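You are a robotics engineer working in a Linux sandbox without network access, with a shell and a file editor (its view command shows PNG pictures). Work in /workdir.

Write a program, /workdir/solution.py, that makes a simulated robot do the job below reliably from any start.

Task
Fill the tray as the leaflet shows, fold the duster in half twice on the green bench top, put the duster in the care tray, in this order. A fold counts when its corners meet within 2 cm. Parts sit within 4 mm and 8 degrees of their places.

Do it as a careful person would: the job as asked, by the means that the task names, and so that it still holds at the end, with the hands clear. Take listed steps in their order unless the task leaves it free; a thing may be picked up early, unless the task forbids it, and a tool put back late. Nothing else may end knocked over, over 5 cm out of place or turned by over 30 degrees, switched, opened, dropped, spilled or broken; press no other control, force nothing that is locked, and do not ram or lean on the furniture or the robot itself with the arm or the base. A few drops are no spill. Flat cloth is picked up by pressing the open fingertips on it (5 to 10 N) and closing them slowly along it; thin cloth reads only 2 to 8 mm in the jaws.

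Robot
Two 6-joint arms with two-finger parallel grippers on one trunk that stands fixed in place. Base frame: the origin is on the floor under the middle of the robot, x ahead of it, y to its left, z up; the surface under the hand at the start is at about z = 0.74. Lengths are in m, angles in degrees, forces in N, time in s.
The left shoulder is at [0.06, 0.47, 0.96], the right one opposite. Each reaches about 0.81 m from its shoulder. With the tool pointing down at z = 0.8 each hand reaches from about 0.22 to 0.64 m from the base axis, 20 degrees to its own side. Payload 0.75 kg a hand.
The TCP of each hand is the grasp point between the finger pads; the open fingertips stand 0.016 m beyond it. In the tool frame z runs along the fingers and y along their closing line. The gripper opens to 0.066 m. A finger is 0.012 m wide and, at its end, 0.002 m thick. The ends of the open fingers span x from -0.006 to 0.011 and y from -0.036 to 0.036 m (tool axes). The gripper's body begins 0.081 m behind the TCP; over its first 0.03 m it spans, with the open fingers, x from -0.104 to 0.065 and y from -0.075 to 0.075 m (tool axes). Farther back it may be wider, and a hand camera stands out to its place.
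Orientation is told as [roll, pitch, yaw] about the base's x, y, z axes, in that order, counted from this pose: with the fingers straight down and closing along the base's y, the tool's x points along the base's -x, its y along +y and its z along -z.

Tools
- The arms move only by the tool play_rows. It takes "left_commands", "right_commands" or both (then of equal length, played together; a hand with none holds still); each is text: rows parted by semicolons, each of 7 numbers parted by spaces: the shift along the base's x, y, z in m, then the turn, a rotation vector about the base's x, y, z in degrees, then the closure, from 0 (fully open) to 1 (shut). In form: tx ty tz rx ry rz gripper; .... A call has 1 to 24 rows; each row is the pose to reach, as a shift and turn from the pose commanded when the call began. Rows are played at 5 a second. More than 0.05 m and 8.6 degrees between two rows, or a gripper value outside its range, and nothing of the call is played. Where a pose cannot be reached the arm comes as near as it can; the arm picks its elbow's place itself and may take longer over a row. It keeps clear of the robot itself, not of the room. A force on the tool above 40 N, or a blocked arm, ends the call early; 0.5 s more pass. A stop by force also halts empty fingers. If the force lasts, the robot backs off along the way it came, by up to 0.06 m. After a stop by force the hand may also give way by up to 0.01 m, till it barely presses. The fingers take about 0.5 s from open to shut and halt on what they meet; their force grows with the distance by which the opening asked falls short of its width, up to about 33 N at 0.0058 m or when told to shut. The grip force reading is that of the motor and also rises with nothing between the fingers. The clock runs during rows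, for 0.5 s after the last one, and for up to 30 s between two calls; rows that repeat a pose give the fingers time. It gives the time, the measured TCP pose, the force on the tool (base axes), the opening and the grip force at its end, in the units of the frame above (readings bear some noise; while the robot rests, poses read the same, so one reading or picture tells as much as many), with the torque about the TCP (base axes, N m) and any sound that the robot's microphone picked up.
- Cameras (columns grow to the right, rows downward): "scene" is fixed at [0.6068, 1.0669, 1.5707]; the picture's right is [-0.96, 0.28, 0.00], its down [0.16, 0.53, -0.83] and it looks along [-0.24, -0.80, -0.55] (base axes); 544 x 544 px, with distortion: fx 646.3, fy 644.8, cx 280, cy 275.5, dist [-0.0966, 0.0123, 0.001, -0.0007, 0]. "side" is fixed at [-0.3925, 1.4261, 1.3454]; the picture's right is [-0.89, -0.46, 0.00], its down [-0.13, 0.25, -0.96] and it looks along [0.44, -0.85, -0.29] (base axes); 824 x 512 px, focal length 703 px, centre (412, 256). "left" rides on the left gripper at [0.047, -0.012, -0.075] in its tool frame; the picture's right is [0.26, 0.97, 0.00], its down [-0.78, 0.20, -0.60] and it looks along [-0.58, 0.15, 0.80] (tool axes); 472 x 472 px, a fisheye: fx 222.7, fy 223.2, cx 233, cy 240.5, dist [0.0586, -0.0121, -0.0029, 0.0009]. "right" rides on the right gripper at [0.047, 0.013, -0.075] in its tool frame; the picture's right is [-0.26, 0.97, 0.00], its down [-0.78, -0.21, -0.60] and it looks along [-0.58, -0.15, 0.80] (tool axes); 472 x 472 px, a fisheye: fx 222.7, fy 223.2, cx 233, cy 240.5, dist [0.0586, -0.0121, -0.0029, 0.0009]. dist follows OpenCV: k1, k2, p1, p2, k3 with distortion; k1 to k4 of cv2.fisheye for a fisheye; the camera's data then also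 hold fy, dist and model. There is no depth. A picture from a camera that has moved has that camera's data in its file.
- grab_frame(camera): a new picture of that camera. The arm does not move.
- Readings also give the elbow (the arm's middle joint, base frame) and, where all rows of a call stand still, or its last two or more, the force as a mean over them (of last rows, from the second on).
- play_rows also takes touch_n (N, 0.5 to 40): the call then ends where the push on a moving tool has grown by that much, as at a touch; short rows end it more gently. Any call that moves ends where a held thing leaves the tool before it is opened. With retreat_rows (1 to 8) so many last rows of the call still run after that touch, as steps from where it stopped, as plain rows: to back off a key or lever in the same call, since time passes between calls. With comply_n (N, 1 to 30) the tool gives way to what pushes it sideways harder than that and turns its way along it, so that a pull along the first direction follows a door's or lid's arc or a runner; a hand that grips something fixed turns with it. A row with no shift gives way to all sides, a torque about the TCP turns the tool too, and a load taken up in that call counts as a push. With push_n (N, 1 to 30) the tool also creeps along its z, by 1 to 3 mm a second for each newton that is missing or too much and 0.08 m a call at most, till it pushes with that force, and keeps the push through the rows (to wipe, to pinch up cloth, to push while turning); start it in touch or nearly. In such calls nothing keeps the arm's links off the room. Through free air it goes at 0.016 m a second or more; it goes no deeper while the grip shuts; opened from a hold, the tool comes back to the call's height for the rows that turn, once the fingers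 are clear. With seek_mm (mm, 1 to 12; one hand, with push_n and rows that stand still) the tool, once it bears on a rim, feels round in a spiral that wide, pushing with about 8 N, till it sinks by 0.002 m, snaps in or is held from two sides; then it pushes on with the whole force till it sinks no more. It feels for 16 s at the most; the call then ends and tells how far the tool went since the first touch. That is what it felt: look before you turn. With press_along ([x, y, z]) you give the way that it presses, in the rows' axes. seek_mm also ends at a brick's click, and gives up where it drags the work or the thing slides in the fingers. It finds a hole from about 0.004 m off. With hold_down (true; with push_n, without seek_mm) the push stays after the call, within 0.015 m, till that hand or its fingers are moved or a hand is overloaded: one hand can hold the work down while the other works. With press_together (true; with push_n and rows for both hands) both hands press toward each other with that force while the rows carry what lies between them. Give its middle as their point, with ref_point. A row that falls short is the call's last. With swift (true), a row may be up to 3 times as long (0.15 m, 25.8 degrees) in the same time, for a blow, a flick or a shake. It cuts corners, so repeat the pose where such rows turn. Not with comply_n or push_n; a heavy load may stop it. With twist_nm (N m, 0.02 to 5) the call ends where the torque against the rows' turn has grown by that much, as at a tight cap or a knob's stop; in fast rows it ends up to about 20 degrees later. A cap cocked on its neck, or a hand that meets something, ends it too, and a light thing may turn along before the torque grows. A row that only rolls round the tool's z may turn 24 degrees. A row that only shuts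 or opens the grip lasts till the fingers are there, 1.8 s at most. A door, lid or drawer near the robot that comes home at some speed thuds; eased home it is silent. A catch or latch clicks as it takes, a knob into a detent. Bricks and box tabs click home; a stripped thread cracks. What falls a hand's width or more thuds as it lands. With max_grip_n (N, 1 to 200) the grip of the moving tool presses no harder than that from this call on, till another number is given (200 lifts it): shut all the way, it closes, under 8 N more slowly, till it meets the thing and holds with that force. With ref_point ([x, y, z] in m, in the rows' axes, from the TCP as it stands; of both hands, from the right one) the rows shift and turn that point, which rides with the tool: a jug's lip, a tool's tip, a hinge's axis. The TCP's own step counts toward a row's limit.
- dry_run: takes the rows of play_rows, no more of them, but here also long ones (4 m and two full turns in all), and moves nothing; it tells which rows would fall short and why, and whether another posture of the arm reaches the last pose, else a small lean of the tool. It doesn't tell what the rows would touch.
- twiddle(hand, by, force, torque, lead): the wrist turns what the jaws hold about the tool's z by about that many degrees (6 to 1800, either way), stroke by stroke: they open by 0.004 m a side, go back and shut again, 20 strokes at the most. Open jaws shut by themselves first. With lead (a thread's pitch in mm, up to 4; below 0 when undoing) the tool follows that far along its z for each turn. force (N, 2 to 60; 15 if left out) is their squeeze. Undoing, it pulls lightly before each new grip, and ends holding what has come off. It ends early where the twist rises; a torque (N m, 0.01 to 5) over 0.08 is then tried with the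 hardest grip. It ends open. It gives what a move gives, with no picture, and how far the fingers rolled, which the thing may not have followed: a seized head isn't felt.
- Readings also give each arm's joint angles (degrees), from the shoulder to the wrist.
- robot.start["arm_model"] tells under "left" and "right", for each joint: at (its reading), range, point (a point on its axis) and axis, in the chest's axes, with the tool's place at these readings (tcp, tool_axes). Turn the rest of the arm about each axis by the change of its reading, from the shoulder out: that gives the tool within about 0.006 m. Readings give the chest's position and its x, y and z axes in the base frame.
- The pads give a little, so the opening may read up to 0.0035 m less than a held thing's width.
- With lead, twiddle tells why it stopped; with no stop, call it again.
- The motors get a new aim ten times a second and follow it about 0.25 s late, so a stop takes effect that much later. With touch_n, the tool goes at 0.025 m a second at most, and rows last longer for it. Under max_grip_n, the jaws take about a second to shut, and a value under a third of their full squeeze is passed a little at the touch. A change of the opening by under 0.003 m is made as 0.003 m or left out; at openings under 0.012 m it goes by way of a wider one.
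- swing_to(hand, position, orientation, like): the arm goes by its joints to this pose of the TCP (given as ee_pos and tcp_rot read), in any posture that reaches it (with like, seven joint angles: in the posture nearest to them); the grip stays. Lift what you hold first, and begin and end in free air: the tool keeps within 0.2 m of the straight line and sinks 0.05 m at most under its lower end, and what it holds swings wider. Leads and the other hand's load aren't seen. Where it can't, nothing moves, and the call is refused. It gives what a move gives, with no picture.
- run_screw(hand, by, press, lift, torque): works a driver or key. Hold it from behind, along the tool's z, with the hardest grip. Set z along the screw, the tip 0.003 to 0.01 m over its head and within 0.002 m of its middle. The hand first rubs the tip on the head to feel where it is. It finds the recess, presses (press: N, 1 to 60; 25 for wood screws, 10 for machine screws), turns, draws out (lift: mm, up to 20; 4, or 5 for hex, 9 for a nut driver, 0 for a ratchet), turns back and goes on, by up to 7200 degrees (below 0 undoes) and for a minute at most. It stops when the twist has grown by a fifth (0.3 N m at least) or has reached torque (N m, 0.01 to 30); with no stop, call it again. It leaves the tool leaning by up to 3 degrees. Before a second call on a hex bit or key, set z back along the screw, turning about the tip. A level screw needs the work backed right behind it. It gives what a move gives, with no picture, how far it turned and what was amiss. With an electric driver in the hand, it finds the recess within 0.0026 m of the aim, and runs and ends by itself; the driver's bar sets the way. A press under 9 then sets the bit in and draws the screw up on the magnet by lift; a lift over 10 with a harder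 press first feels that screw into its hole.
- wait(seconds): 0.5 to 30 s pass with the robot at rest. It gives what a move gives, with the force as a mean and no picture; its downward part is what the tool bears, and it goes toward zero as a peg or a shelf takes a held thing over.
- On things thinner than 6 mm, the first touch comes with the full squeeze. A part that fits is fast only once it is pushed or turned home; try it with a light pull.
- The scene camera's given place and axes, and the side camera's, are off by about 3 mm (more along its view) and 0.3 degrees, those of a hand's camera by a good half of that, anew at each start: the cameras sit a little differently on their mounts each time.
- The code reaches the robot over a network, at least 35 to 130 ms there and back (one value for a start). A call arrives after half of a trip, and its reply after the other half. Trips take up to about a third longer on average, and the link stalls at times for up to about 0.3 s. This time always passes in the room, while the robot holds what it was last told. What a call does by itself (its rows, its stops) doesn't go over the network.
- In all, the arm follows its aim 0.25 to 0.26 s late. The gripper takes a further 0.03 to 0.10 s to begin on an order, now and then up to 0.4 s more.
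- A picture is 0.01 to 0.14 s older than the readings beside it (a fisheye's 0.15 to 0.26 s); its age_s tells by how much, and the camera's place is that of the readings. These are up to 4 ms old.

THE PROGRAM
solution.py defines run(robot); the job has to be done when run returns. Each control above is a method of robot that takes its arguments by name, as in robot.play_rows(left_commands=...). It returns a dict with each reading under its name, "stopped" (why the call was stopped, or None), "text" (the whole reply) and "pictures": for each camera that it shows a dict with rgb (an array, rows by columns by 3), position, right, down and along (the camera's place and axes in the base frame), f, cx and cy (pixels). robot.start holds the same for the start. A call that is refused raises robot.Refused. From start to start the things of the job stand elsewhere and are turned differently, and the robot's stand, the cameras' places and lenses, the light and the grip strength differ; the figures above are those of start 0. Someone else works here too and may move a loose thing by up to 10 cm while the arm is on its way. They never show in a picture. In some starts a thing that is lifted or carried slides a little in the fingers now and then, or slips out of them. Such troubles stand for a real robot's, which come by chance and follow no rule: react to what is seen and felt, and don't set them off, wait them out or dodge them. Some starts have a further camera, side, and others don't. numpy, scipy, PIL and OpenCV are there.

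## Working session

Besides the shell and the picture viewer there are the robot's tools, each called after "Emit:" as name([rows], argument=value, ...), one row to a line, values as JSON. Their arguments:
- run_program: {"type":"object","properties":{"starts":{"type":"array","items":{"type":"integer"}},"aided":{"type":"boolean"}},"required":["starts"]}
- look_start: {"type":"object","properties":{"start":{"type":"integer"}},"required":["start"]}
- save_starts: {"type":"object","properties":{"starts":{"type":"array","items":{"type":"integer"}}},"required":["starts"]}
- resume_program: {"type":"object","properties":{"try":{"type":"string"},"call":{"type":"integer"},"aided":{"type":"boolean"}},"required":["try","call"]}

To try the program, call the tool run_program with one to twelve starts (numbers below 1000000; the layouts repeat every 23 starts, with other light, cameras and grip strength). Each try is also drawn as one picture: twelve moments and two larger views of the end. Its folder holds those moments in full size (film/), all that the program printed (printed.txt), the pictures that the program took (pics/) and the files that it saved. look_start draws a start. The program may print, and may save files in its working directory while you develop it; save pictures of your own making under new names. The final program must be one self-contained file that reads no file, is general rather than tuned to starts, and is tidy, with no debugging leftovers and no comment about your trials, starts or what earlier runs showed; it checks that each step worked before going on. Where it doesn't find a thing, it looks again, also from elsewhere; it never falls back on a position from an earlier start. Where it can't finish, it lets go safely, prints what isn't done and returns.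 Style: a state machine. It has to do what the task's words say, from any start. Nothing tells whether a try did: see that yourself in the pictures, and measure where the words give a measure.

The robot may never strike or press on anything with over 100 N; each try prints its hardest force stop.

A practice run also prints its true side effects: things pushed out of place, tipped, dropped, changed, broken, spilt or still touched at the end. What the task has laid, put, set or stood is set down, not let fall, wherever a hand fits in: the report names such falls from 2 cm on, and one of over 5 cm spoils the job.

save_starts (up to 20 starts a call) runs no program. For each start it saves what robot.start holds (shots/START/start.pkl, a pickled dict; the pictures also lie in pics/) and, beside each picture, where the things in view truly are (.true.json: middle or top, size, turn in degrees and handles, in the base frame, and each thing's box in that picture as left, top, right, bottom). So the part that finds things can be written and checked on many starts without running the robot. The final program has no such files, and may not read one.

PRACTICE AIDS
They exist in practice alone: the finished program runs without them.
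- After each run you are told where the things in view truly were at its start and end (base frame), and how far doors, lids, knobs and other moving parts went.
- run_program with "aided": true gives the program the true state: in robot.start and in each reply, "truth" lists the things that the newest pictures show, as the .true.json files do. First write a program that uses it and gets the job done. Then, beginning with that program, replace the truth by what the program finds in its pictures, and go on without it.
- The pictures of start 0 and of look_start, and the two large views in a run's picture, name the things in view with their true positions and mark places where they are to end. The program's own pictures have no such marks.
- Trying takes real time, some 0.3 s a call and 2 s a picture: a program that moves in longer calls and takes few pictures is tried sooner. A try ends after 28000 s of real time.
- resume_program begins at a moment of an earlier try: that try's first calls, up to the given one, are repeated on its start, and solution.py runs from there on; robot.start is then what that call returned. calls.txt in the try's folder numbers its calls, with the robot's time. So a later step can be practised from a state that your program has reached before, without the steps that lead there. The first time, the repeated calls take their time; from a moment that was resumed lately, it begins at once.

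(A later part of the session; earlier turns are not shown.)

```bash
cd /workdir; cat src/s1_core.py src/s4_parts.py
```

```text
from enum import Enum, auto

import cv2
import numpy as np
from scipy.spatial.transform import Rotation

BENCH_Z = 0.74
FULL_OPEN = 0.066
TIP = 0.016                       # the fingertips stand this far beyond the TCP
UP = np.array([0.0, 0.0, 1.0])
FINGERS_DOWN = np.diag([-1.0, 1.0, -1.0])


class Setback(Exception):
    """A step did not work; the state machine decides what comes next."""


# ---------------------------------------------------------------- geometry

def unit(v):
    v = np.asarray(v, float)
    return v / (np.linalg.norm(v, axis=-1, keepdims=True) + 1e-12)


def dist(a, b):
    return float(np.linalg.norm(np.subtract(a, b)))


def heading(v):
    return float(np.degrees(np.arctan2(v[1], v[0])))


def along(angle):
    return np.array([np.cos(np.radians(angle)), np.sin(np.radians(angle)), 0.0])


def wrap(angle, period=360):
    return (angle + period / 2) % period - period / 2


def at(xy, height=0.0):
    """The point so high above the bench."""
    return np.array([xy[0], xy[1], BENCH_Z + height])


def turn(vector):
    return Rotation.from_rotvec(vector, degrees=True).as_matrix()


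def turn_vector(rot):
    return Rotation.from_matrix(rot).as_rotvec(degrees=True)


def pose(pos, rot=np.eye(3)):
    frame = np.eye(4)
    frame[:3, :3], frame[:3, 3] = rot, pos
    return frame


def apply(frame, points):
    return np.asarray(points) @ frame[:3, :3].T + frame[:3, 3]


def inverse(frame):
    return pose(-frame[:3, :3].T @ frame[:3, 3], frame[:3, :3].T)


def shifted(frame, shift):
    return pose(frame[:3, 3] + shift, frame[:3, :3])


def raised(frame, height):
    """The frame, lifted if it is lower than so much above the bench."""
    return shifted(frame, UP * max(0.0, BENCH_Z + height - frame[2, 3]))


def tilt(frame):
    return float(np.degrees(np.arccos(np.clip(frame[2, 2], -1, 1))))


def from_line(points, start, end):
    """How far these points are from a stretch of line."""
    run = np.subtract(end, start)
    share = np.clip((points - start) @ run / (run @ run + 1e-12), 0, 1)
    return np.linalg.norm(points - start - share[..., None] * run, axis=-1)


def nudged(frame, step):
    """The frame shifted (m) and turned about its own origin (degrees)."""
    return pose(frame[:3, 3] + step[:3], turn(step[3:]) @ frame[:3, :3])


def offset(start, end):
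    """The step that nudges start into end."""
    return np.r_[end[:3, 3] - start[:3, 3], turn_vector(end[:3, :3] @ start[:3, :3].T)]


def tool(pos, yaw=0.0, lean=0.0, toward=None):
    """A TCP pose with the fingers down, their tips leaning toward a heading."""
    axis = along((yaw if toward is None else toward) - 90)
    return pose(pos, turn(lean * axis) @ turn(yaw * UP) @ FINGERS_DOWN)


# ---------------------------------------------------------------- the arms

class Arm:
    """Kinematics of one arm, with a model of how the true hand lies off its readings.

    The model's terms: six joint offsets, four sags under gravity, an offset of the tool and one of the shoulder."""

    JOINTS = [0, 1, 3, 4, 5, 6]
    LONGEST = 0.582               # from shoulder to wrist, with some bend left in the elbow
    SPREAD = np.array([1.3, 1.0, 1.0, 4.0, 2.0, 2.5] + [1.2] * 4
                      + [0.003] * 3 + [0.3, 0.3, 0.5] + [0.002] * 3 + [0.3] * 3)

    def __init__(self, side, start):
        model = start["arm_model"][side]
        chest = pose(start["chest position"], np.array(start["chest axes"]).T)
        self.side = side
        self.axis = unit(np.array(model["axis"])[self.JOINTS] @ chest[:3, :3].T)
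        self.point = apply(chest, np.array(model["point"])[self.JOINTS])
        self.zero = np.array(model["at"])[self.JOINTS]
        self.range = np.array(model["range"])[self.JOINTS]
        self.home = chest @ pose(model["tcp"], Rotation.from_matrix(np.array(model["tool_axes"]).T).as_matrix())
        self.shoulder = self.point[1]
        self.errors = np.zeros(len(self.SPREAD))
        self.camera_shift = np.zeros(3)
        self.bench_tone = None    # the bench's colour in this hand's camera
        self.aim_width = start[side + "_gripper_width"]
        self.read(start)

    def read(self, reply):
        side = self.side
        rot = Rotation.from_euler("xyz", reply[side + "_tcp_rot"], degrees=True).as_matrix()
        self.reading = pose(reply[side + "_ee_pos"], rot @ FINGERS_DOWN)
        self.joints = np.array(reply[side + "_joint angles"])[self.JOINTS]
        self.width = reply[side + "_gripper_width"]
        self.force = np.array(reply[side + "_ft_force"])
        self.torque = np.array(reply[side + "_torque"])

    def chain(self, joints):
        """The TCP pose, and each joint's axis and a point on it."""
        rot, shift, axes, points = np.eye(3), np.zeros(3), [], []
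        for axis, point, step in zip(self.axis, self.point, turn(self.axis * (joints - self.zero)[:, None])):
            axes.append(rot @ axis)
            points.append(rot @ point + shift)
            shift = shift + rot @ (point - step @ point)
            rot = rot @ step
        return pose(shift, rot) @ self.home, np.array(axes), np.array(points)

    @staticmethod
    def jacobian(tcp, axes, points):
        return np.vstack([np.radians(np.cross(axes, tcp[:3, 3] - points)).T, axes.T])

    def correction(self, joints):
        """The transform from read to true poses in this posture, and its slope by the model's terms."""
        tcp, axes, points = self.chain(joints)
        e = self.errors
        lever = np.einsum("ij,ij->i", np.cross(tcp[:3, 3] - points[1:5], -UP), axes[1:5])
        true, axes, points = self.chain(joints + e[:6] + np.r_[0, e[6:10] * lever, 0])
        stand = pose(self.shoulder + e[16:19], turn(e[19:])) @ pose(-self.shoulder)
        true = stand @ true @ pose(e[10:13], turn(e[13:16]))
        by_joint = self.jacobian(true, axes, points)
        by_stand = np.eye(6)
        by_stand[:3, 3:] = np.radians(np.cross(np.eye(3), true[:3, 3] - self.shoulder)).T
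        slope = np.hstack([by_joint, by_joint[:, 1:5] * lever, np.kron(np.eye(2), true[:3, :3]), by_stand])
        return true @ inverse(tcp), slope

    @property
    def pose(self):
        return self.correction(self.joints)[0] @ self.reading

    @property
    def pos(self):
        return self.pose[:3, 3]

    def solve(self, target, joints):
        """Joint angles for a read pose, found from a nearby posture."""
        for _ in range(25):
            tcp, axes, points = self.chain(joints)
            weight = np.array([200.0] * 3 + [1.0] * 3)
            miss = offset(tcp, target) * weight
            if np.abs(miss).max() < 0.02:
                break
            slope = self.jacobian(tcp, axes, points) * weight[:, None]
            step = np.linalg.solve(slope.T @ slope + 1e-3 * np.eye(6), slope.T @ miss)
            joints = joints + step * min(1, 25 / np.abs(step).max())
        return joints

    def as_read(self, target, joints):
        """The reading at which the hand truly stands at target, and the joint angles there."""
        aim = target
        for _ in range(2):
            joints = self.solve(aim, joints)
            aim = inverse(self.correction(joints)[0]) @ target
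        return aim, joints

    def azimuth(self, pos):
        return heading(np.subtract(pos[:2], self.shoulder[:2]))

    def stretch(self, target):
        """How far the wrist is from the shoulder."""
        return dist(apply(target, [0, 0, -0.2]), self.shoulder)

    def reaches(self, target):
        return self.stretch(target) < self.LONGEST

    def bends_to(self, target):
        """Whether the joints get to a pose near the present one, with some of their range to spare."""
        joints = self.as_read(target, self.joints)[1]
        return bool((np.abs(joints - self.range.mean(axis=1)) < np.ptp(self.range, axis=1) / 2 - 2).all())


# ---------------------------------------------------------------- the states

class State(Enum):
    SURVEY = auto()
    CHOOSE = auto()
    SEARCH = auto()
    PICK = auto()
    RELAY = auto()
    INSERT = auto()
    CHECK = auto()
    SPREAD = auto()
    DRAG = auto()
    HANG = auto()
    SMOOTH = auto()
    SLIDE = auto()
    FOLD = auto()
    PEEL = auto()
    REVIEW = auto()
    STOW = auto()
    CONFIRM = auto()
    DONE = auto()


class Filling:
    """Puts the parts into their pockets. Only the right hand reaches the tray, so the left one hands parts on by the bench."""

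    # Where each hand looks from: x, y, height, yaw and lean.
    VIEWS = {"left": [(0.33, 0.42, 0.21, -15, 0), (0.52, 0.44, 0.21, 25, 10), (0.50, 0.24, 0.23, -45, 10),
                      (0.32, 0.25, 0.18, 15, -5), (0.33, 0.08, 0.21, -60, 0), (0.44, 0.03, 0.23, -20, 20)],
             "right": [(0.42, 0.0, 0.23, 25, 15), (0.33, -0.14, 0.19, 55, 0), (0.45, -0.27, 0.25, 0, 0), (0.38, -0.5, 0.25, -25, 0)]}

    def __init__(self, body, site):
        self.body, self.site = body, site
        self.arm = self.mark = self.grasp = None
        self.direct = False       # whether the planned grasp suits the pocket
        self.searches = self.tries = 0

    @property
    def part(self):
        return TRAY.POCKETS[self.site.filled][0]

    def tour(self, arm, shift=(0, 0), turned=0):
        self.body.park(self.body.other(arm))
        for x, y, height, yaw, lean in self.VIEWS[arm.side]:
            self.body.move({arm: [raised(arm.pose, 0.145), (tool(at(np.add((x, y), shift), height), yaw + turned, lean), FULL_OPEN)]}, rest=1)
            yield

    def survey(self):
        """Finds the things, and with them how the hands truly stand."""
        body, site = self.body, self.site
        for arm in body.arms:
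            for _ in self.tour(arm):
                if not arm.camera_shift.any():
                    shift = body.picture(arm).camera_shift()
                    arm.camera_shift = arm.camera_shift if shift is None else shift
                site.look(arm, hunt=arm is body.right and not site.tray and arm.pos[1] < -0.2)
        if not site.tray:
            raise Setback("the tray was not found")
        for x, height, yaw in ((0.08, 0.15, 30), (-0.03, 0.2, -20)):
            body.travel(body.right, tool(apply(site.tray.frame, [x, 0, height]), yaw, 5))
            site.look(body.right, hunt=True)
        return State.CHOOSE

    def opening(self, part):
        return min(FULL_OPEN, 2 * part.radius + 0.026)

    def grasps(self, arm, pos, leans, but=None):
        """The grasps of the part at pos that are in reach, best first: the room round the fingers, and the pose."""
        obstacles = self.site.obstacles(but)
        obstacles = obstacles[np.linalg.norm(obstacles[:, :2] - pos[:2], axis=1) < 0.2]
        bulk, rated = Fingers(self.opening(self.part)).bulk(), []
        for rank, lean in enumerate(leans):
            for side in range(-75, 76, 15):
                yaw = arm.azimuth(pos) + side
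                hand = tool(pos + UP * self.part.grip + 0.003 * along(yaw), yaw, lean)
                if arm.reaches(hand) and arm.reaches(shifted(hand, UP * 0.1)):
                    points = apply(hand, bulk)[:, None]
                    aside = np.linalg.norm(points[..., :2] - obstacles[:, :2], axis=2) - obstacles[:, 2]
                    room = np.maximum(aside, points[..., 2] - BENCH_Z - obstacles[:, 3]).min(initial=0.025)
                    rated.append((room - 0.00006 * abs(side) - 0.003 * rank, room, hand))
        return [r[1:] for r in sorted(rated, key=lambda r: -r[0])]

    def pocket_lean(self):
        """The least lean with which the right hand reaches the pocket."""
        seat = self.site.tray.frame @ TRAY.seat(self.site.filled)
        hand = lambda lean: seat @ tool(UP * (self.part.grip + 0.05), 0, lean)
        return next((lean for lean in range(0, 35, 5) if self.body.right.reaches(hand(lean))), 35)

    def choose(self):
        """Picks the next part of the leaflet, a hand and a grasp."""
        body, site = self.body, self.site
        if site.filled == len(TRAY.POCKETS):
            return State.SPREAD
        marks = [m for m in site.parts if m.shape is self.part]
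        if not marks:
            return State.SEARCH
        self.mark = mark = max(marks, key=lambda m: (min(m.quality, 0.5), -m.pos[1]))
        leans = (15, 25, 35, 45, 0, 55)
        options = [(min(room, 0.012) + bonus, arm, hand, bonus > 0)
                   for arm, choice, bonus in ((body.right, [self.pocket_lean()], 0.005), (body.left, leans, 0), (body.right, leans, -0.002))
                   for room, hand in self.grasps(arm, mark.pos, choice, mark)]
        for _, self.arm, self.grasp, self.direct in sorted(options, key=lambda o: -o[0])[:25]:
            body.park(body.other(self.arm))
            if body.can_reach(self.arm, self.grasp):
                return State.PICK
        raise Setback(f"the {self.part.name} is out of reach")

    def search(self):
        """Looks the bench over again, each time from other places."""
        self.searches += 1
        sign = (-1) ** self.searches
        for arm in self.body.arms:
            for _ in self.tour(arm, (0.02 * sign, 0.04 * sign), 20 * sign):
                if any(m.shape is self.part for m in self.site.look(arm)[1]):
                    return State.CHOOSE
        raise Setback(f"the {self.part.name} was not found")

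    def still_there(self, planned):
        """Looks whether the chosen part stands where the grasp was planned."""
        seen = [m for m in self.site.look(self.arm)[1] if m.shape is self.part and dist(m.pos, planned) < 0.012]
        if seen:
            self.mark = seen[0]
        return bool(seen)

    def pick(self):
        body, site, arm, part = self.body, self.site, self.arm, self.part
        planned, back = self.mark.pos, along(heading(self.grasp[:3, 1]) + 90)
        body.travel(arm, shifted(self.grasp, UP * (part.height - part.grip + 0.08) + 0.01 * back))
        seen = self.still_there(planned)
        if seen or self.mark in site.parts:
            above = shifted(self.grasp, self.mark.pos - planned + UP * (part.height - part.grip + TIP + 0.012))
            body.go({arm: [(above, self.opening(part))]}, step=0.02, rest=1)
            seen = self.still_there(planned)
        if not seen:
            site.parts = [m for m in site.parts if m is not self.mark]
            body.go({arm: [raised(arm.pose, 0.17)]}, rest=1)
            site.look(arm)
            return State.CHOOSE
        grasp = shifted(self.grasp, self.mark.pos - planned)
        body.come_down(arm, shifted(grasp, UP * (part.height - part.grip + TIP + 0.005)), within=0.002, tries=3)
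        if not body.move({arm: [shifted(grasp, UP * 0.008)]}, step=0.005, touch_n=6):
            body.move({arm: [shifted(grasp, UP * 0.001)]}, step=0.004, touch_n=6)
        if dist(arm.pos, grasp[:3, 3]) > 0.007:
            raise Setback(f"the fingers met something at the {part.name}")
        body.grip({arm: 0}, rest=3)
        site.parts.remove(self.mark)
        frame = inverse(arm.pose) @ pose(self.mark.pos, turn(UP * (heading(grasp[:3, 1]) - 90)))
        frame[1, 3] = 0
        site.load = Load(arm, part, frame)
        if abs(arm.width - 2 * part.radius + 0.001) > 0.005:
            raise Setback(f"the fingers missed the {part.name}")
        self.carry([shifted(site.load.pose, UP * 0.035)], step=0.015)
        site.look(arm)
        return State.INSERT if self.direct else State.RELAY

    def carry(self, frames, **options):
        """Takes the held part through these poses."""
        load = self.site.load
        self.body.go({load.arm: [load.hand_for(frame) for frame in frames]}, rest=1, **options)
        if not load.gripped:
            raise Setback(f"the {load.part.name} slipped out of the fingers")

    def carry_over(self, frames):
        """Carries the part to these poses in turn, just clear of all that stands in the way."""
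        load, obstacles = self.site.load, self.site.obstacles()
        frames = [pose(load.pose[:3, 3], turn(UP * heading(load.pose[:3, 0])))] + frames
        aside = np.min([from_line(obstacles[:, :2], a[:2, 3], b[:2, 3]) for a, b in zip(frames, frames[1:])], axis=0) - obstacles[:, 2]
        reach = load.part.radius + 0.025 + 0.6 * np.maximum(obstacles[:, 3] - 0.03, 0)
        level = obstacles[aside < reach, 3].max(initial=0.005) + 0.03
        self.carry([raised(frame, level) for frame in frames], step=0.03)

    def free_spot(self):
        """A pose for the held part on the bare bench, where both its hand and the right one reach it."""
        site, load, right = self.site, self.site.load, self.body.right
        x, y = site.CELLS.T
        spots = site.CELLS[site.bare & (x > 0.275) & (x < 0.5) & (y > -0.35) & (y < 0.2)]
        taken = np.vstack([site.obstacles()[:, :3], np.c_[site.CELLS, 0 * x][~site.bare & (x < 0.6) & (np.abs(y + 0.07) < 0.36)]])
        room = (np.linalg.norm(spots[:, None] - taken[:, :2], axis=2) - taken[:, 2]).min(axis=1) - load.part.radius
        score = np.minimum(room, 0.06) - 0.05 * np.linalg.norm(spots - load.pose[:2, 3], axis=1)
        lean = self.pocket_lean()
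        for i in np.argsort(-score):
            spot = at(spots[i])
            frame = pose(spot, turn(UP * load.arm.azimuth(spot)))
            onward = tool(spot + UP * (load.part.grip + 0.1), right.azimuth(spot), lean)
            if room[i] > 0.01 and right.stretch(onward) < right.LONGEST - 0.012 and load.arm.reaches(load.hand_for(raised(frame, 0.11))):
                return frame
        raise Setback("there is no free spot on the bench")

    def relay(self):
        """Stands the held part where the right hand can take it on."""
        site, load = self.site, self.site.load
        for _ in range(3):
            spot = self.free_spot()
            self.carry_over([spot])
            site.look(load.arm)
            if from_line(site.obstacles()[:, :2], spot[:2, 3], spot[:2, 3]).min() > load.part.radius + 0.02:
                break
        self.set_down(spot)
        site.look(load.arm)
        return State.CHOOSE

    def set_down(self, spot):
        body, site, load = self.body, self.site, self.site.load
        self.carry([shifted(spot, UP * 0.03), shifted(spot, UP * 0.012)], step=0.015)
        for _ in range(3):
            body.move({load.arm: [load.hand_for(shifted(spot, -UP * 0.008))]}, step=0.004, touch_n=4)
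            if load.pose[2, 3] < BENCH_Z + 0.004:
                break
        self.let_go(self.opening(load.part))

    def let_go(self, width):
        body, load = self.body, self.site.load
        body.grip({load.arm: width}, rest=2)
        self.site.load = None
        rise = load.part.height - load.part.grip + TIP + 0.03
        body.shift({load.arm: [UP * h for h in np.linspace(0, rise, 7)[1:]]})
        body.go({load.arm: [(raised(load.arm.pose, 0.145), FULL_OPEN)]}, rest=1)

    def seat(self):
        """Looks for the tray, from higher up if need be, and gives the pose of the part in its pocket."""
        site = self.site
        site.look(self.body.right)
        if site.tray_seen is not None:
            return site.tray_seen @ TRAY.seat(site.filled)
        for back in (0.08, 0.16):
            self.carry([raised(site.load.pose, 0.12), pose(apply(site.tray.frame, [0.11 - back, 0, 0.18]))])
            site.look(self.body.right, hunt=True)
            if site.tray_seen is not None:
                return None
        raise Setback("the tray is not in sight")

    def insert(self):
        body, site, load = self.body, self.site, self.site.load
        arm = load.arm
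        hover = shifted(site.tray.frame @ TRAY.seat(site.filled), UP * 0.05)
        if dist(load.pose[:2, 3], hover[:2, 3]) > 0.02:
            self.carry_over([shifted(hover, -0.09 * site.tray.frame[:3, 0])])
        self.carry([hover], step=0.02)
        for attempt in range(4):
            seat = self.seat()
            if seat is None or dist(seat[:2, 3], load.pose[:2, 3]) > 0.02:
                return State.INSERT
            if attempt and dist(apply(inverse(seat), load.pose[:3, 3])[:2], 0) < 0.0007 + 0.0002 * attempt:
                break
            body.come_down(arm, load.hand_for(seat @ pose(UP * (TRAY.DEPTH + 0.004))))
        site.tray_touched = True
        rest = lambda: apply(inverse(seat), load.pose[:3, 3])[2]
        body.shift({arm: [-seat[:3, 2] * depth for depth in np.arange(0.004, rest() + 0.009, 0.004)]}, touch_n=5)
        self.tries += 1
        if rest() > 0.0075 and load.gripped and self.tries % 3 == 0:
            body.grip({arm: 0}, rest=3, push_n=8, seek_mm=3)
        if rest() > 0.0075 or not load.gripped:
            body.shift({arm: [UP * 0.015, UP * 0.03, UP * 0.04]})
            raise Setback(f"the {load.part.name} did not go into its pocket")
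        self.tries = 0
        self.let_go(min(FULL_OPEN, 2 * load.part.radius + 0.0105))
        return State.CHECK

    def is_seated(self, picture, step):
        seat = self.site.tray_seen @ TRAY.seat(step)
        fit = picture.fit(Sunk(TRAY.POCKETS[step][0]), seat, [0.002, 0.002, 0.004, 3, 3, 0.01], (5, 3, 2), picture.clear)
        miss = inverse(seat) @ fit.frame
        return fit.good(0.5, 15) and dist(miss[:3, 3], 0) < 0.004 and tilt(miss) < 6

    def check(self):
        """Looks whether the part stands in its pocket."""
        site, arm = self.site, self.body.right
        place = TRAY.POCKETS[site.filled][1]
        site.filled += 1
        for back, aside, yaw in ((0.035, 0, 0), (0.06, -0.03, 25), (0.02, 0.03, -25)):
            self.body.travel(arm, site.tray.frame @ tool([place[0] - back, place[1] + aside, 0.135], yaw, 10), level=0.13)
            picture, _ = site.look(arm, hunt=True)
            if site.tray_seen is not None and self.is_seated(picture, site.filled - 1):
                return State.CHOOSE
        site.filled -= 1
        raise Setback(f"the {self.part.name} does not stand in its pocket")

    def recover(self):
        """After a setback: goes on with a part that is still held, or clears the hands and looks again."""
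        body, site, load = self.body, self.site, self.site.load
        if load and load.gripped and abs(load.arm.width - 2 * load.part.radius) < 0.006:
            body.move({load.arm: [load.hand_for(raised(load.pose, 0.055))]}, step=0.02)
            return State.INSERT if self.direct else State.RELAY
        site.load = None
        for arm in body.arms:
            if load and load.gripped:
                body.grip({arm: FULL_OPEN}, rest=2)
            body.move({arm: [raised(arm.pose, 0.17), (raised(arm.pose, 0.17), FULL_OPEN)]}, step=0.025, rest=1)
        site.look(self.arm or body.left)
        return State.CHOOSE if site.tray else State.SURVEY
```

```bash
cd /workdir; cat src/s2_body.py
```

```text
# ---------------------------------------------------------------- pictures

def sample(image, pixels):
    if not pixels.size:
        return np.zeros(pixels.shape[:-1] + image.shape[2:], image.dtype)
    flat = np.asarray(pixels, np.float32).reshape(len(pixels), -1, 2)
    return cv2.remap(image, flat, None, cv2.INTER_LINEAR).reshape(pixels.shape[:-1] + image.shape[2:])


class Fit:
    """A thing's pose as a picture shows it. root and rest are the picture's evidence: |root @ step - rest| is least."""

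    def __init__(self, shape, frame, root, rest, found, share):
        self.shape, self.frame, self.root, self.rest, self.found, self.share = shape, frame, root, rest, found, share
        self.rate = 0.0

    @property
    def pos(self):
        return self.frame[:3, 3]

    def good(self, share=0.55, found=20):
        return self.share >= share and self.found >= found


class Picture:
    """A fisheye picture of a hand camera. Its frame has x to the right, y down and z along the view."""

    def __init__(self, shot, arm):
        self.rgb = shot["rgb"].astype(np.float32)
        self.focal = np.array([shot["f"], shot["fy"]])
        self.middle = np.array([shot["cx"], shot["cy"]])
        self.bend = np.array(shot["dist"], float)
        axes = Rotation.from_matrix(np.array([shot["right"], shot["down"], shot["along"]]).T).as_matrix()
        self.mount = shifted(inverse(arm.reading) @ pose(shot["position"], axes), arm.camera_shift)
        self.arm, self.reading, self.joints, self.width = arm, arm.reading, arm.joints, arm.width
        self.place(arm.pose)
        self.tones = self.colour_tones()
        self.maps = {}
        self.open = np.zeros(self.rgb.shape[:2], np.uint8)
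        cv2.circle(self.open, tuple(self.middle.astype(int)), int(1.15 * self.focal[0]), 1, -1)
        self.open[int(0.88 * len(self.open)):] = self.open[:3] = self.open[:, :3] = self.open[:, -3:] = 0
        self.whole = self.open.copy()
        fingers = Fingers(self.width)
        for points in fingers.both(fingers.WEDGE) + fingers.both(fingers.KNUCKLE):
            self.hide(apply(self.hand, points))
        self.clear = self.open.copy()

    def colour_tones(self):
        logs = np.log(cv2.GaussianBlur(self.rgb, (0, 0), 0.8) + 8)
        tones = np.dstack([logs[..., 0] - logs[..., 1], logs[..., 2] - logs[..., 1], logs[..., 1]])
        few = tones[::4, ::4].reshape(-1, 3)
        green = few[(few[:, 0] < -0.1) & (few[:, 1] < 0.03) & (few[:, 1] > -0.35) & (few[:, 2] > 4.2)]
        if len(green) > 1500 or (self.arm.bench_tone is None and len(green)):
            self.arm.bench_tone = np.r_[np.median(green[:, :2], axis=0), np.percentile(green[:, 2], 70)].astype(np.float32)
        return tones if self.arm.bench_tone is None else tones - self.arm.bench_tone

    def like(self, colour):
        if colour not in self.maps:
            self.maps[colour] = likeness(self.tones, colour)
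        return self.maps[colour]

    def place(self, hand):
        """Takes the picture as made with the TCP at this pose."""
        self.hand = hand
        self.frame = hand @ self.mount
        self.pos = self.frame[:3, 3]

    def stretch(self, angle):
        return np.polyval(np.r_[self.bend[::-1], 1.0], angle * angle)

    def pixels(self, points):
        q = (np.asarray(points) - self.pos) @ self.frame[:3, :3]
        side = np.hypot(q[..., 0], q[..., 1]) + 1e-12
        angle = np.minimum(np.arctan2(side, q[..., 2]), 1.6)
        return q[..., :2] * (angle * self.stretch(angle) / side)[..., None] * self.focal + self.middle

    def rays(self, pixels):
        m = (np.asarray(pixels, float) - self.middle) / self.focal
        angle = radius = np.linalg.norm(m, axis=-1) + 1e-12
        for _ in range(5):
            angle = radius / self.stretch(angle)
        q = np.concatenate([m * (np.sin(angle) / radius)[..., None], np.cos(angle)[..., None]], axis=-1)
        return q @ self.frame[:3, :3].T

    def ground(self, pixels, height=0.0):
        """Where these pixels' rays are so high above the bench."""
        rays = self.rays(pixels)
        return self.pos + rays * ((BENCH_Z + height - self.pos[2]) / np.minimum(rays[..., 2], -0.05))[..., None]

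    def hide(self, points):
        """Leaves out of account what the convex hull of these points covers."""
        way = unit(points - self.pos)
        view = unit(way.mean(axis=0))
        side = unit(np.cross(view, self.frame[:3, 0] + [0, 0, 0.1]))
        flat = way @ np.array([side, np.cross(view, side)]).T / np.maximum(way @ view, 0.05)[:, None]
        hull = points[cv2.convexHull(flat.astype(np.float32), returnPoints=False)[:, 0]]
        outline = hull[:, None] + (np.roll(hull, -1, axis=0) - hull)[:, None] * np.linspace(0, 1, 8)[:, None]
        outline = [self.pixels(outline.reshape(-1, 3)).round().astype(np.int32)]
        cv2.fillPoly(self.open, outline, 0)
        cv2.polylines(self.open, outline, True, 0, 5)

    def sees(self, points):
        return sample(self.open, self.pixels(np.atleast_2d(points))) > 0

    def match(self, edges, reach, mask):
        """Looks for each edge within reach (px) of where it should be: its pixel, its normal and whether it is there."""
        pixels = self.pixels(edges.points)
        tangent = unit(self.pixels(edges.points + 1e-4 * edges.tangents) - pixels)
        normal = tangent[:, ::-1] * [1, -1]
        normal *= np.sign(((self.pixels(edges.points + 1e-4 * edges.across) - pixels) * normal).sum(1))[:, None]
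        steps = np.arange(-reach - 3.5, reach + 3.6, 0.5)
        line = pixels[:, None] + steps[:, None] * normal[:, None]
        profile = sum(sample(self.rgb, line + side * tangent[:, None]) for side in (-1, 0, 1)) / 3
        change = np.linalg.norm(profile[:, 7:-3] - profile[:, 3:-7], axis=2)
        tones, clear, steps = sample(self.tones, line), sample(mask, line) > 0, steps[5:-5]
        before, after = tones[:, :-10], tones[:, 10:]
        known = (edges.after != ANY)[:, None]
        fitting = likeness(before, edges.before[:, None]) * np.where(
            known, likeness(after, edges.after[:, None]), 1 - 0.8 * likeness(after, edges.before[:, None]))
        peak = (change >= np.roll(change, 1, axis=1)) & (change >= np.roll(change, -1, axis=1))
        score = np.minimum(change, 20 + 0.2 * change) * (0.15 + fitting) * peak * clear[:, 5:-5] * np.exp(-0.5 * (steps / reach) ** 2)
        best = score[:, 2:-2].argmax(axis=1) + 2
        rows, near = np.arange(len(best))[:, None], best[:, None] + np.arange(-2, 3)
        weight = change[rows, near] - change[rows, near].min(axis=1, keepdims=True) + 1e-6
        shift = (weight * steps[near]).sum(axis=1) / weight.sum(axis=1)
        return pixels + shift[:, None] * normal, normal, score[rows[:, 0], best] > 3.5

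    def fit(self, shape, guess, spread, reaches=(4, 3, 2), mask=None):
        """Lays the shape's edges on the picture's. spread: how far off the guess may be, in its own axes."""
        mask = self.open if mask is None else mask
        frame, spread = guess, np.array(spread, float)
        prior = np.kron(np.eye(2), guess[:3, :3].T) / spread[:, None]
        for reach in reaches:
            edges = shape.edges(apply(inverse(frame), self.pos))
            edges = edges.only(sample(mask, self.pixels(apply(frame, edges.points))) > 0)
            if len(edges.points) < 10:
                break
            targets, normals, there = self.match(edges.moved(frame), reach, mask)
            if there.sum() < 8:
                break
            own, targets, normals = edges.points[there], targets[there], normals[there]
            for _ in range(3):
                points = apply(frame, own)
                moved = self.pixels(points + 1e-5 * np.vstack([np.zeros(3), np.eye(3)])[:, None])
                miss = ((targets - moved[0]) * normals).sum(axis=1)
                slope = ((moved[1:] - moved[0]) * normals).sum(axis=2).T / 1e-5
                slope = np.hstack([slope, np.radians(np.cross(points - frame[:3, 3], slope))])
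                weight = 1 / np.sqrt(1 + (3 * miss / reach) ** 2) / (0.12 * np.sqrt(len(miss)))
                step = np.linalg.lstsq(np.vstack([slope * weight[:, None], prior]),
                                       np.r_[miss * weight, prior @ offset(frame, guess)], rcond=None)[0]
                frame, miss = nudged(frame, step), miss - slope @ step
        else:
            basis, root = np.linalg.qr(slope * weight[:, None])
            found = int((np.abs(miss) < 1.0).sum())
            return Fit(shape, frame, root, basis.T @ (miss * weight), found, found / len(there))
        return Fit(shape, guess, np.zeros((6, 6)), np.zeros(6), 0, 0.0)

    def camera_shift(self):
        """How far the camera sits off its stated place, as the open fingers show it; None if they don't."""
        fit = self.fit(Fingers(self.width), self.hand, [0.003] * 3 + [0.01] * 3, (10, 6, 3, 2), self.whole)
        return self.arm.camera_shift - apply(inverse(self.hand), fit.pos) if fit.good(0.75) else None

    def rate(self, shape, frame, shifts, margin):
        """How well the colours on both sides of its edges suit the shape at each of these shifts."""
        edges = shape.edges(apply(inverse(frame), self.pos)).moved(frame)
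        edges = edges.only(slice(None, None, len(edges.points) // 60 + 1))
        across = unit(np.cross(edges.tangents, edges.points - self.pos))
        across *= margin * np.sign((across * edges.across).sum(axis=1))[:, None]
        first, second = (self.pixels(edges.points + side * across + shifts[:, None]) for side in (-1, 1))
        before, after = sample(self.tones, first), sample(self.tones, second)
        beyond = np.maximum(likeness(after, COLOUR["bench"]) * (shape is not BENCH), 0.5 - 0.5 * likeness(after, edges.before))
        suits = likeness(before, edges.before) * np.where(edges.after == ANY, beyond, likeness(after, edges.after))
        clear = (sample(self.open, first) > 0) & (sample(self.open, second) > 0)
        return (suits * clear).sum(axis=1) / (0.75 * clear.sum(axis=1) + 0.25 * len(across))

    def fit_part(self, part, guess, slack):
        fit = self.fit(part, guess, slack)
        fit.rate = self.rate(part, fit.frame, np.zeros((1, 3)), max(0.0015, 2 * dist(fit.pos, self.pos) / self.focal[0]))[0]
        return fit

    def search(self, part, stances, where, slack):
        """All parts of a kind that the picture shows, best first.

        stances: the poses to try, at x = y = 0; where: tells for points on the bench whether to look there."""
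        rows, columns = np.nonzero(((self.like(part.key_colour) > 0.4) & (self.open > 0))[::2, ::2])
        candidates = []
        for stance in stances:
            key = apply(stance, UP * part.key_height)
            seeds = self.ground(np.c_[columns, rows] * 2, key[2] - BENCH_Z)[:, :2] - key[:2]
            seeds = seeds[where(seeds)]
            tiles = np.floor(seeds / 0.05)
            for tile in np.unique(tiles, axis=0):
                some = seeds[(tiles == tile).all(axis=1)]
                low, high = some.min(axis=0) - 0.008, some.max(axis=0) + 0.008
                frame = shifted(stance, np.r_[(low + high) / 2, 0])
                margin = max(0.002, 2 * dist(frame[:3, 3], self.pos) / self.focal[0])
                grid = np.stack(np.meshgrid(*(np.arange(-h, h, margin) for h in (high - low) / 2), [0.0]), axis=-1).reshape(-1, 3)
                rates = self.rate(part, frame, grid, margin)
                candidates.append((rates.max(), shifted(frame, grid[rates.argmax()])))
        fits = []
        for rate, frame in sorted(candidates, key=lambda c: -c[0])[:8]:
            middle = apply(frame, UP * part.height / 2)
            if rate > 0.7 * part.least and all(dist(middle, apply(f.frame, UP * part.height / 2)) > 1.8 * part.radius for f in fits):
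                fit = self.fit_part(part, frame, slack)
                if fit.good(0.45) and fit.rate > part.least:
                    fits.append(fit)
        return sorted(fits, key=lambda f: -f.rate * f.share)

    def scan(self, shape, frames, reach, step):
        """The best rated pose of a large shape, among these frames shifted by up to reach in x and y."""
        grid = np.stack(np.meshgrid(*(np.arange(-r, r + 1e-6, step) for r in reach), [0.0]), axis=-1).reshape(-1, 3)
        rates = np.array([self.rate(shape, frame, grid, step) for frame in frames])
        which, where = np.unravel_index(rates.argmax(), rates.shape)
        return shifted(frames[which], grid[where])

    def fit_tray(self, guess):
        """The tray, if it is at the guess or was only pushed a little."""
        fit = self.fit(TRAY, guess, [0.005, 0.005, 0.0015, 0.5, 0.5, 2], (8, 5, 3, 2))
        if not fit.good(0.75, 35):
            rough = self.scan(TRAY, [nudged(guess, np.r_[np.zeros(5), yaw]) for yaw in (-3, 0, 3)], (0.024, 0.024), 0.003)
            fit = self.fit(TRAY, rough, [0.005, 0.005, 0.003, 1, 1, 2], (8, 5, 3, 2))
        return fit if fit.good(0.7, 35) else None

    def find_tray(self):
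        rows, columns = np.nonzero(((self.like(COLOUR["wood"]) > 0.5) & (self.open > 0))[::4, ::4])
        spots = self.ground(np.c_[columns, rows] * 4, 0.01)
        spots = spots[(spots[:, 0] > 0.25) & (spots[:, 0] < 0.62) & (np.abs(spots[:, 1] - self.pos[1]) < 0.4)]
        if len(spots) < 60:
            return None
        frames = [pose(at(np.median(spots, axis=0)), turn(UP * yaw)) for yaw in range(-24, 25, 6)]
        rough = self.scan(TRAY, frames, (0.14, 0.14), 0.014)
        rough = self.scan(TRAY, [nudged(rough, np.r_[np.zeros(5), yaw]) for yaw in (-4, -2, 0, 2, 4)], (0.018, 0.018), 0.006)
        fit = self.fit(TRAY, rough, [0.01, 0.01, 0.01, 4, 4, 3], (10, 8, 6, 4, 3, 2))
        return fit if fit.good(0.6, 50) else None

    def find_bench_edge(self):
        """The x of the bench's front edge, abreast of the camera; None if it doesn't show."""
        frames = [pose(at((0.25, self.pos[1])), turn(UP * yaw)) for yaw in range(-12, 13, 2)]
        fit = self.fit(BENCH, self.scan(BENCH, frames, (0.12, 0), 0.005), [0.01, 1e-4, 1e-4, 0.01, 0.01, 3], (6, 4, 2))
        return fit.pos[0] if fit.good(0.6, 30) else None


# ---------------------------------------------------------------- calibration

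class Mark:
    """A thing at rest on the bench."""

    def __init__(self, shape, frame):
        self.shape = shape
        self.frame = pose(at(frame[:3, 3]), turn(UP * heading(frame[:3, 0])))
        self.first = self.frame
        self.quality = 0.0

    @property
    def pos(self):
        return self.frame[:3, 3]


class Atlas:
    """Fits the arms' models and the things' places together, so that all pictures of resting things agree."""

    JITTER = np.array([0.0007] * 3 + [0.15] * 3)     # what the arms' models leave unexplained
    GATE = 30

    def __init__(self, arms):
        self.arms = arms
        self.terms = len(Arm.SPREAD)
        self.marks, self.views = [], []
        self.doubt = np.diag(np.tile(Arm.SPREAD, 2) ** 2)

    def hand(self, view):
        correction, slope = view["arm"].correction(view["joints"])
        return correction @ view["reading"], slope

    def evidence(self, view, sightings):
        """For each sighting: its misses, and their slopes by all unknowns and by the hand's pose."""
        hand, by_terms = self.hand(view)
        camera = hand @ view["mount"]
        first = self.terms * self.arms.index(view["arm"])
        for mark, seen, root, rest in sightings:
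            seen, root = camera @ seen, root @ np.kron(np.eye(2), camera[:3, :3].T)
            by_hand = -root.copy()
            by_hand[:, 3:] -= root[:, :3] @ np.radians(np.cross(np.eye(3), seen[:3, 3] - hand[:3, 3])).T
            slope = np.zeros((6, len(self.doubt)))
            slope[:, first:first + self.terms] = by_hand @ by_terms
            place = 2 * self.terms + 3 * self.marks.index(mark)
            slope[:, place:place + 3] = root[:, [0, 1, 5]]
            yield root @ offset(seen, mark.frame) - rest, slope, by_hand * self.JITTER

    def solve(self, rounds):
        for _ in range(rounds):
            loose = [[0.1, 0.1, 0.01 if isinstance(mark.shape, Round) else 10] for mark in self.marks]
            spread = np.concatenate([Arm.SPREAD] * 2 + loose)
            state = np.concatenate([arm.errors for arm in self.arms] + [offset(m.first, m.frame)[[0, 1, 5]] for m in self.marks])
            normal, pull = np.diag(1 / spread ** 2), -state / spread ** 2
            for view in self.views:
                if view["sightings"]:
                    miss, slope, jitter = (np.concatenate(c) for c in zip(*self.evidence(view, view["sightings"])))
                    weight = np.linalg.inv(np.diag(np.repeat(view["distrust"], 6)) + jitter @ jitter.T)
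                    normal, pull = normal + slope.T @ weight @ slope, pull - slope.T @ weight @ miss
                    view["last"] = miss, slope, weight
            self.doubt = np.linalg.inv(normal)
            step = self.doubt @ pull
            for view in self.views:
                if view["sightings"]:
                    miss, slope, weight = view["last"]
                    left = (weight @ (miss + slope @ step)).reshape(-1, 6) * np.array(view["distrust"])[:, None]
                    view["distrust"] = list(1 + (left ** 2).sum(axis=1) / 6)
            for i, arm in enumerate(self.arms):
                arm.errors = arm.errors + step[i * self.terms:(i + 1) * self.terms]
            for mark, (x, y, yaw) in zip(self.marks, step[2 * self.terms:].reshape(-1, 3)):
                mark.frame = nudged(mark.frame, np.array([x, y, 0, 0, 0, yaw]))

    def surprise(self, view, sighting):
        miss, slope, jitter = next(self.evidence(view, [sighting]))
        return miss @ np.linalg.solve(np.eye(6) + jitter @ jitter.T + slope @ self.doubt @ slope.T, miss)

    def add(self, picture, fits, known):
        """Takes in a picture's fits and gives the mark of each: one of the known ones, or a new one.

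        The picture and the fits are moved to where the models now put them."""
        view = dict(arm=picture.arm, joints=picture.joints, reading=picture.reading, mount=picture.mount, sightings=[], distrust=[])
        self.views.append(view)
        to_camera, axes = inverse(picture.frame), np.kron(np.eye(2), picture.frame[:3, :3])
        marks = {}
        for batch in ([f for f in fits if f.shape is not STICK], [f for f in fits if f.shape is STICK]):
            for fit in batch:
                seen = (to_camera @ fit.frame, fit.root @ axes, fit.rest)
                rated = [(self.surprise(view, (m, *seen)), m) for m in known if m.shape is fit.shape and m not in marks.values()]
                surprise, mark = min(rated, key=lambda r: r[0], default=(np.inf, None))
                if surprise > self.GATE:
                    mark = Mark(fit.shape, self.hand(view)[0] @ picture.mount @ seen[0])
                    self.marks.append(mark)
                    self.doubt = np.pad(self.doubt, (0, 3))
                mark.quality, marks[fit] = max(mark.quality, fit.rate * fit.share), mark
                view["sightings"].append((mark, *seen))
                view["distrust"].append(1.0)
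            if batch:
                self.solve(3 if len(self.views) < 12 else 1)
        picture.place(self.hand(view)[0])
        for fit in fits:
            fit.frame = picture.frame @ to_camera @ fit.frame
        return [marks[fit] for fit in fits]


# ---------------------------------------------------------------- motion

class Body:
    """Moves both arms. All poses are true ones, as far as the arms' models know them."""

    def __init__(self, robot):
        self.robot = robot
        self.left, self.right = Arm("left", robot.start), Arm("right", robot.start)
        self.arms = (self.left, self.right)

    def call(self, control, **arguments):
        try:
            reply = getattr(self.robot, control)(**arguments)
        except self.robot.Refused as refusal:
            raise Setback(f"{control} was refused: {refusal}")
        if "left_ee_pos" in reply:
            for arm in self.arms:
                arm.read(reply)
        return reply

    def picture(self, arm):
        return Picture(self.call("grab_frame", camera=arm.side)["pictures"][arm.side], arm)

    def play(self, rows, **options):
        """Plays rows of (read pose, opening) for each arm; tells why they ended early, if they did."""
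        origin = {arm: arm.reading for arm in rows}
        for first in range(0, len(next(iter(rows.values()))), 24):
            commands = {}
            for arm, steps in rows.items():
                steps = steps[first:first + 24]
                numbers = [np.r_[offset(origin[arm], frame), np.clip(1 - width / FULL_OPEN, 0, 1)] for frame, width in steps]
                commands[arm.side + "_commands"] = ";".join(" ".join(f"{x:.5f}" for x in row) for row in numbers)
                origin[arm], arm.aim_width = steps[-1]
            reply = self.call("play_rows", **commands, **options)
            short = [f"{key}: {why}" for key, why in reply.items() if "out of reach" in key]
            if reply["stopped"] or short:
                return reply["stopped"] or short[0]
        return None

    def move(self, paths, step=0.04, swing=8.0, rest=0, **options):
        """Takes each arm through its waypoints, all in step. A waypoint is a pose, or a pose and an opening."""
        legs = {}
        for arm, waypoints in paths.items():
            joints, width, legs[arm] = arm.joints, arm.aim_width, [(arm.reading, arm.aim_width)]
            for waypoint in waypoints:
                target, width = waypoint if isinstance(waypoint, tuple) else (waypoint, width)
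                frame, joints = arm.as_read(target, joints)
                legs[arm].append((frame, width))
        rows = {arm: [] for arm in paths}
        for i in range(len(next(iter(paths.values())))):
            steps = {arm: offset(legs[arm][i][0], legs[arm][i + 1][0]) for arm in paths}
            count = int(max(max(dist(s[:3], 0) / step, dist(s[3:], 0) / swing) for s in steps.values())) + 1
            for arm in paths:
                (frame, width), last_width = legs[arm][i], legs[arm][i + 1][1]
                for share in np.arange(1, count + 1) / count:
                    rows[arm].append((nudged(frame, share * steps[arm]), width + share * (last_width - width)))
        return self.play({arm: steps + steps[-1:] * rest for arm, steps in rows.items()}, **options)

    def go(self, paths, **options):
        """A move that has to come to its end."""
        stop = self.move(paths, **options)
        if stop:
            raise Setback(stop)

    def shift(self, steps, **options):
        """Plays steps as they are, counted from the present command."""
        return self.play({arm: [(nudged(arm.reading, np.r_[step, 0, 0, 0][:6]), arm.aim_width) for step in rows]
                          for arm, rows in steps.items()}, **options)

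    def grip(self, widths, rest=1, **options):
        return self.play({arm: [(arm.reading, width)] * (1 + rest) for arm, width in widths.items()}, **options)

    def travel(self, arm, target, width=FULL_OPEN, level=0.145):
        """Takes an empty hand up, across and down."""
        self.go({arm: [raised(arm.pose, level), (raised(target, level), width), target]}, rest=1)

    def park(self, arm):
        """Takes a hand out of the other one's way."""
        side = np.sign(arm.shoulder[1])
        place = tool(at((0.33, 0.47 * side), 0.24))
        if dist(arm.pos, place[:3, 3]) > 0.05:
            self.travel(arm, place)

    def other(self, arm):
        return self.left if arm is self.right else self.right

    def can_reach(self, arm, target):
        step = offset(arm.reading, arm.as_read(target, arm.joints)[0])
        row = " ".join(f"{x:.5f}" for x in np.r_[step, 1 - arm.aim_width / FULL_OPEN])
        return "every row is in reach" in self.call("dry_run", **{arm.side + "_commands": row})

    def come_down(self, arm, target, within=0.0008, tries=6):
        """Comes to the target from above, and again till it is hit.

        Friction leaves the same rest each time if every joint comes from the same side."""
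        out = along(arm.azimuth(arm.pos))
        aside = np.r_[0.006 * out + 0.006 * np.cross(UP, out), -2.5 * out + 3 * UP]
        for attempt in range(tries):
            miss = offset(arm.pose, target)
            if attempt and dist(miss[:2], 0) < within + 0.0001 * attempt and abs(miss[2]) < 0.0025:
                break
            miss = offset(arm.reading, arm.as_read(target, arm.joints)[0]) * (0.8 if attempt > 1 else 1)
            course = [(0.6, 0.024), (1, 0.036), (1, 0.036), (0.6, 0.03), (0.25, 0.024), (0, 0.018), (0, 0.012), (0, 0.008), (0, 0.004), (0, 0)]
            first = max(1, int(np.ceil(max(dist(miss[:3], 0) / 0.02, dist(miss[3:], 0) / 4))))
            rows = [np.r_[0, 0, rise, 0, 0, 0] + aside * share + miss for share, rise in course]
            stop = self.shift({arm: [rows[0] * (i + 1) / first for i in range(first)] + rows[1:]})
            if stop:
                raise Setback(stop)
```

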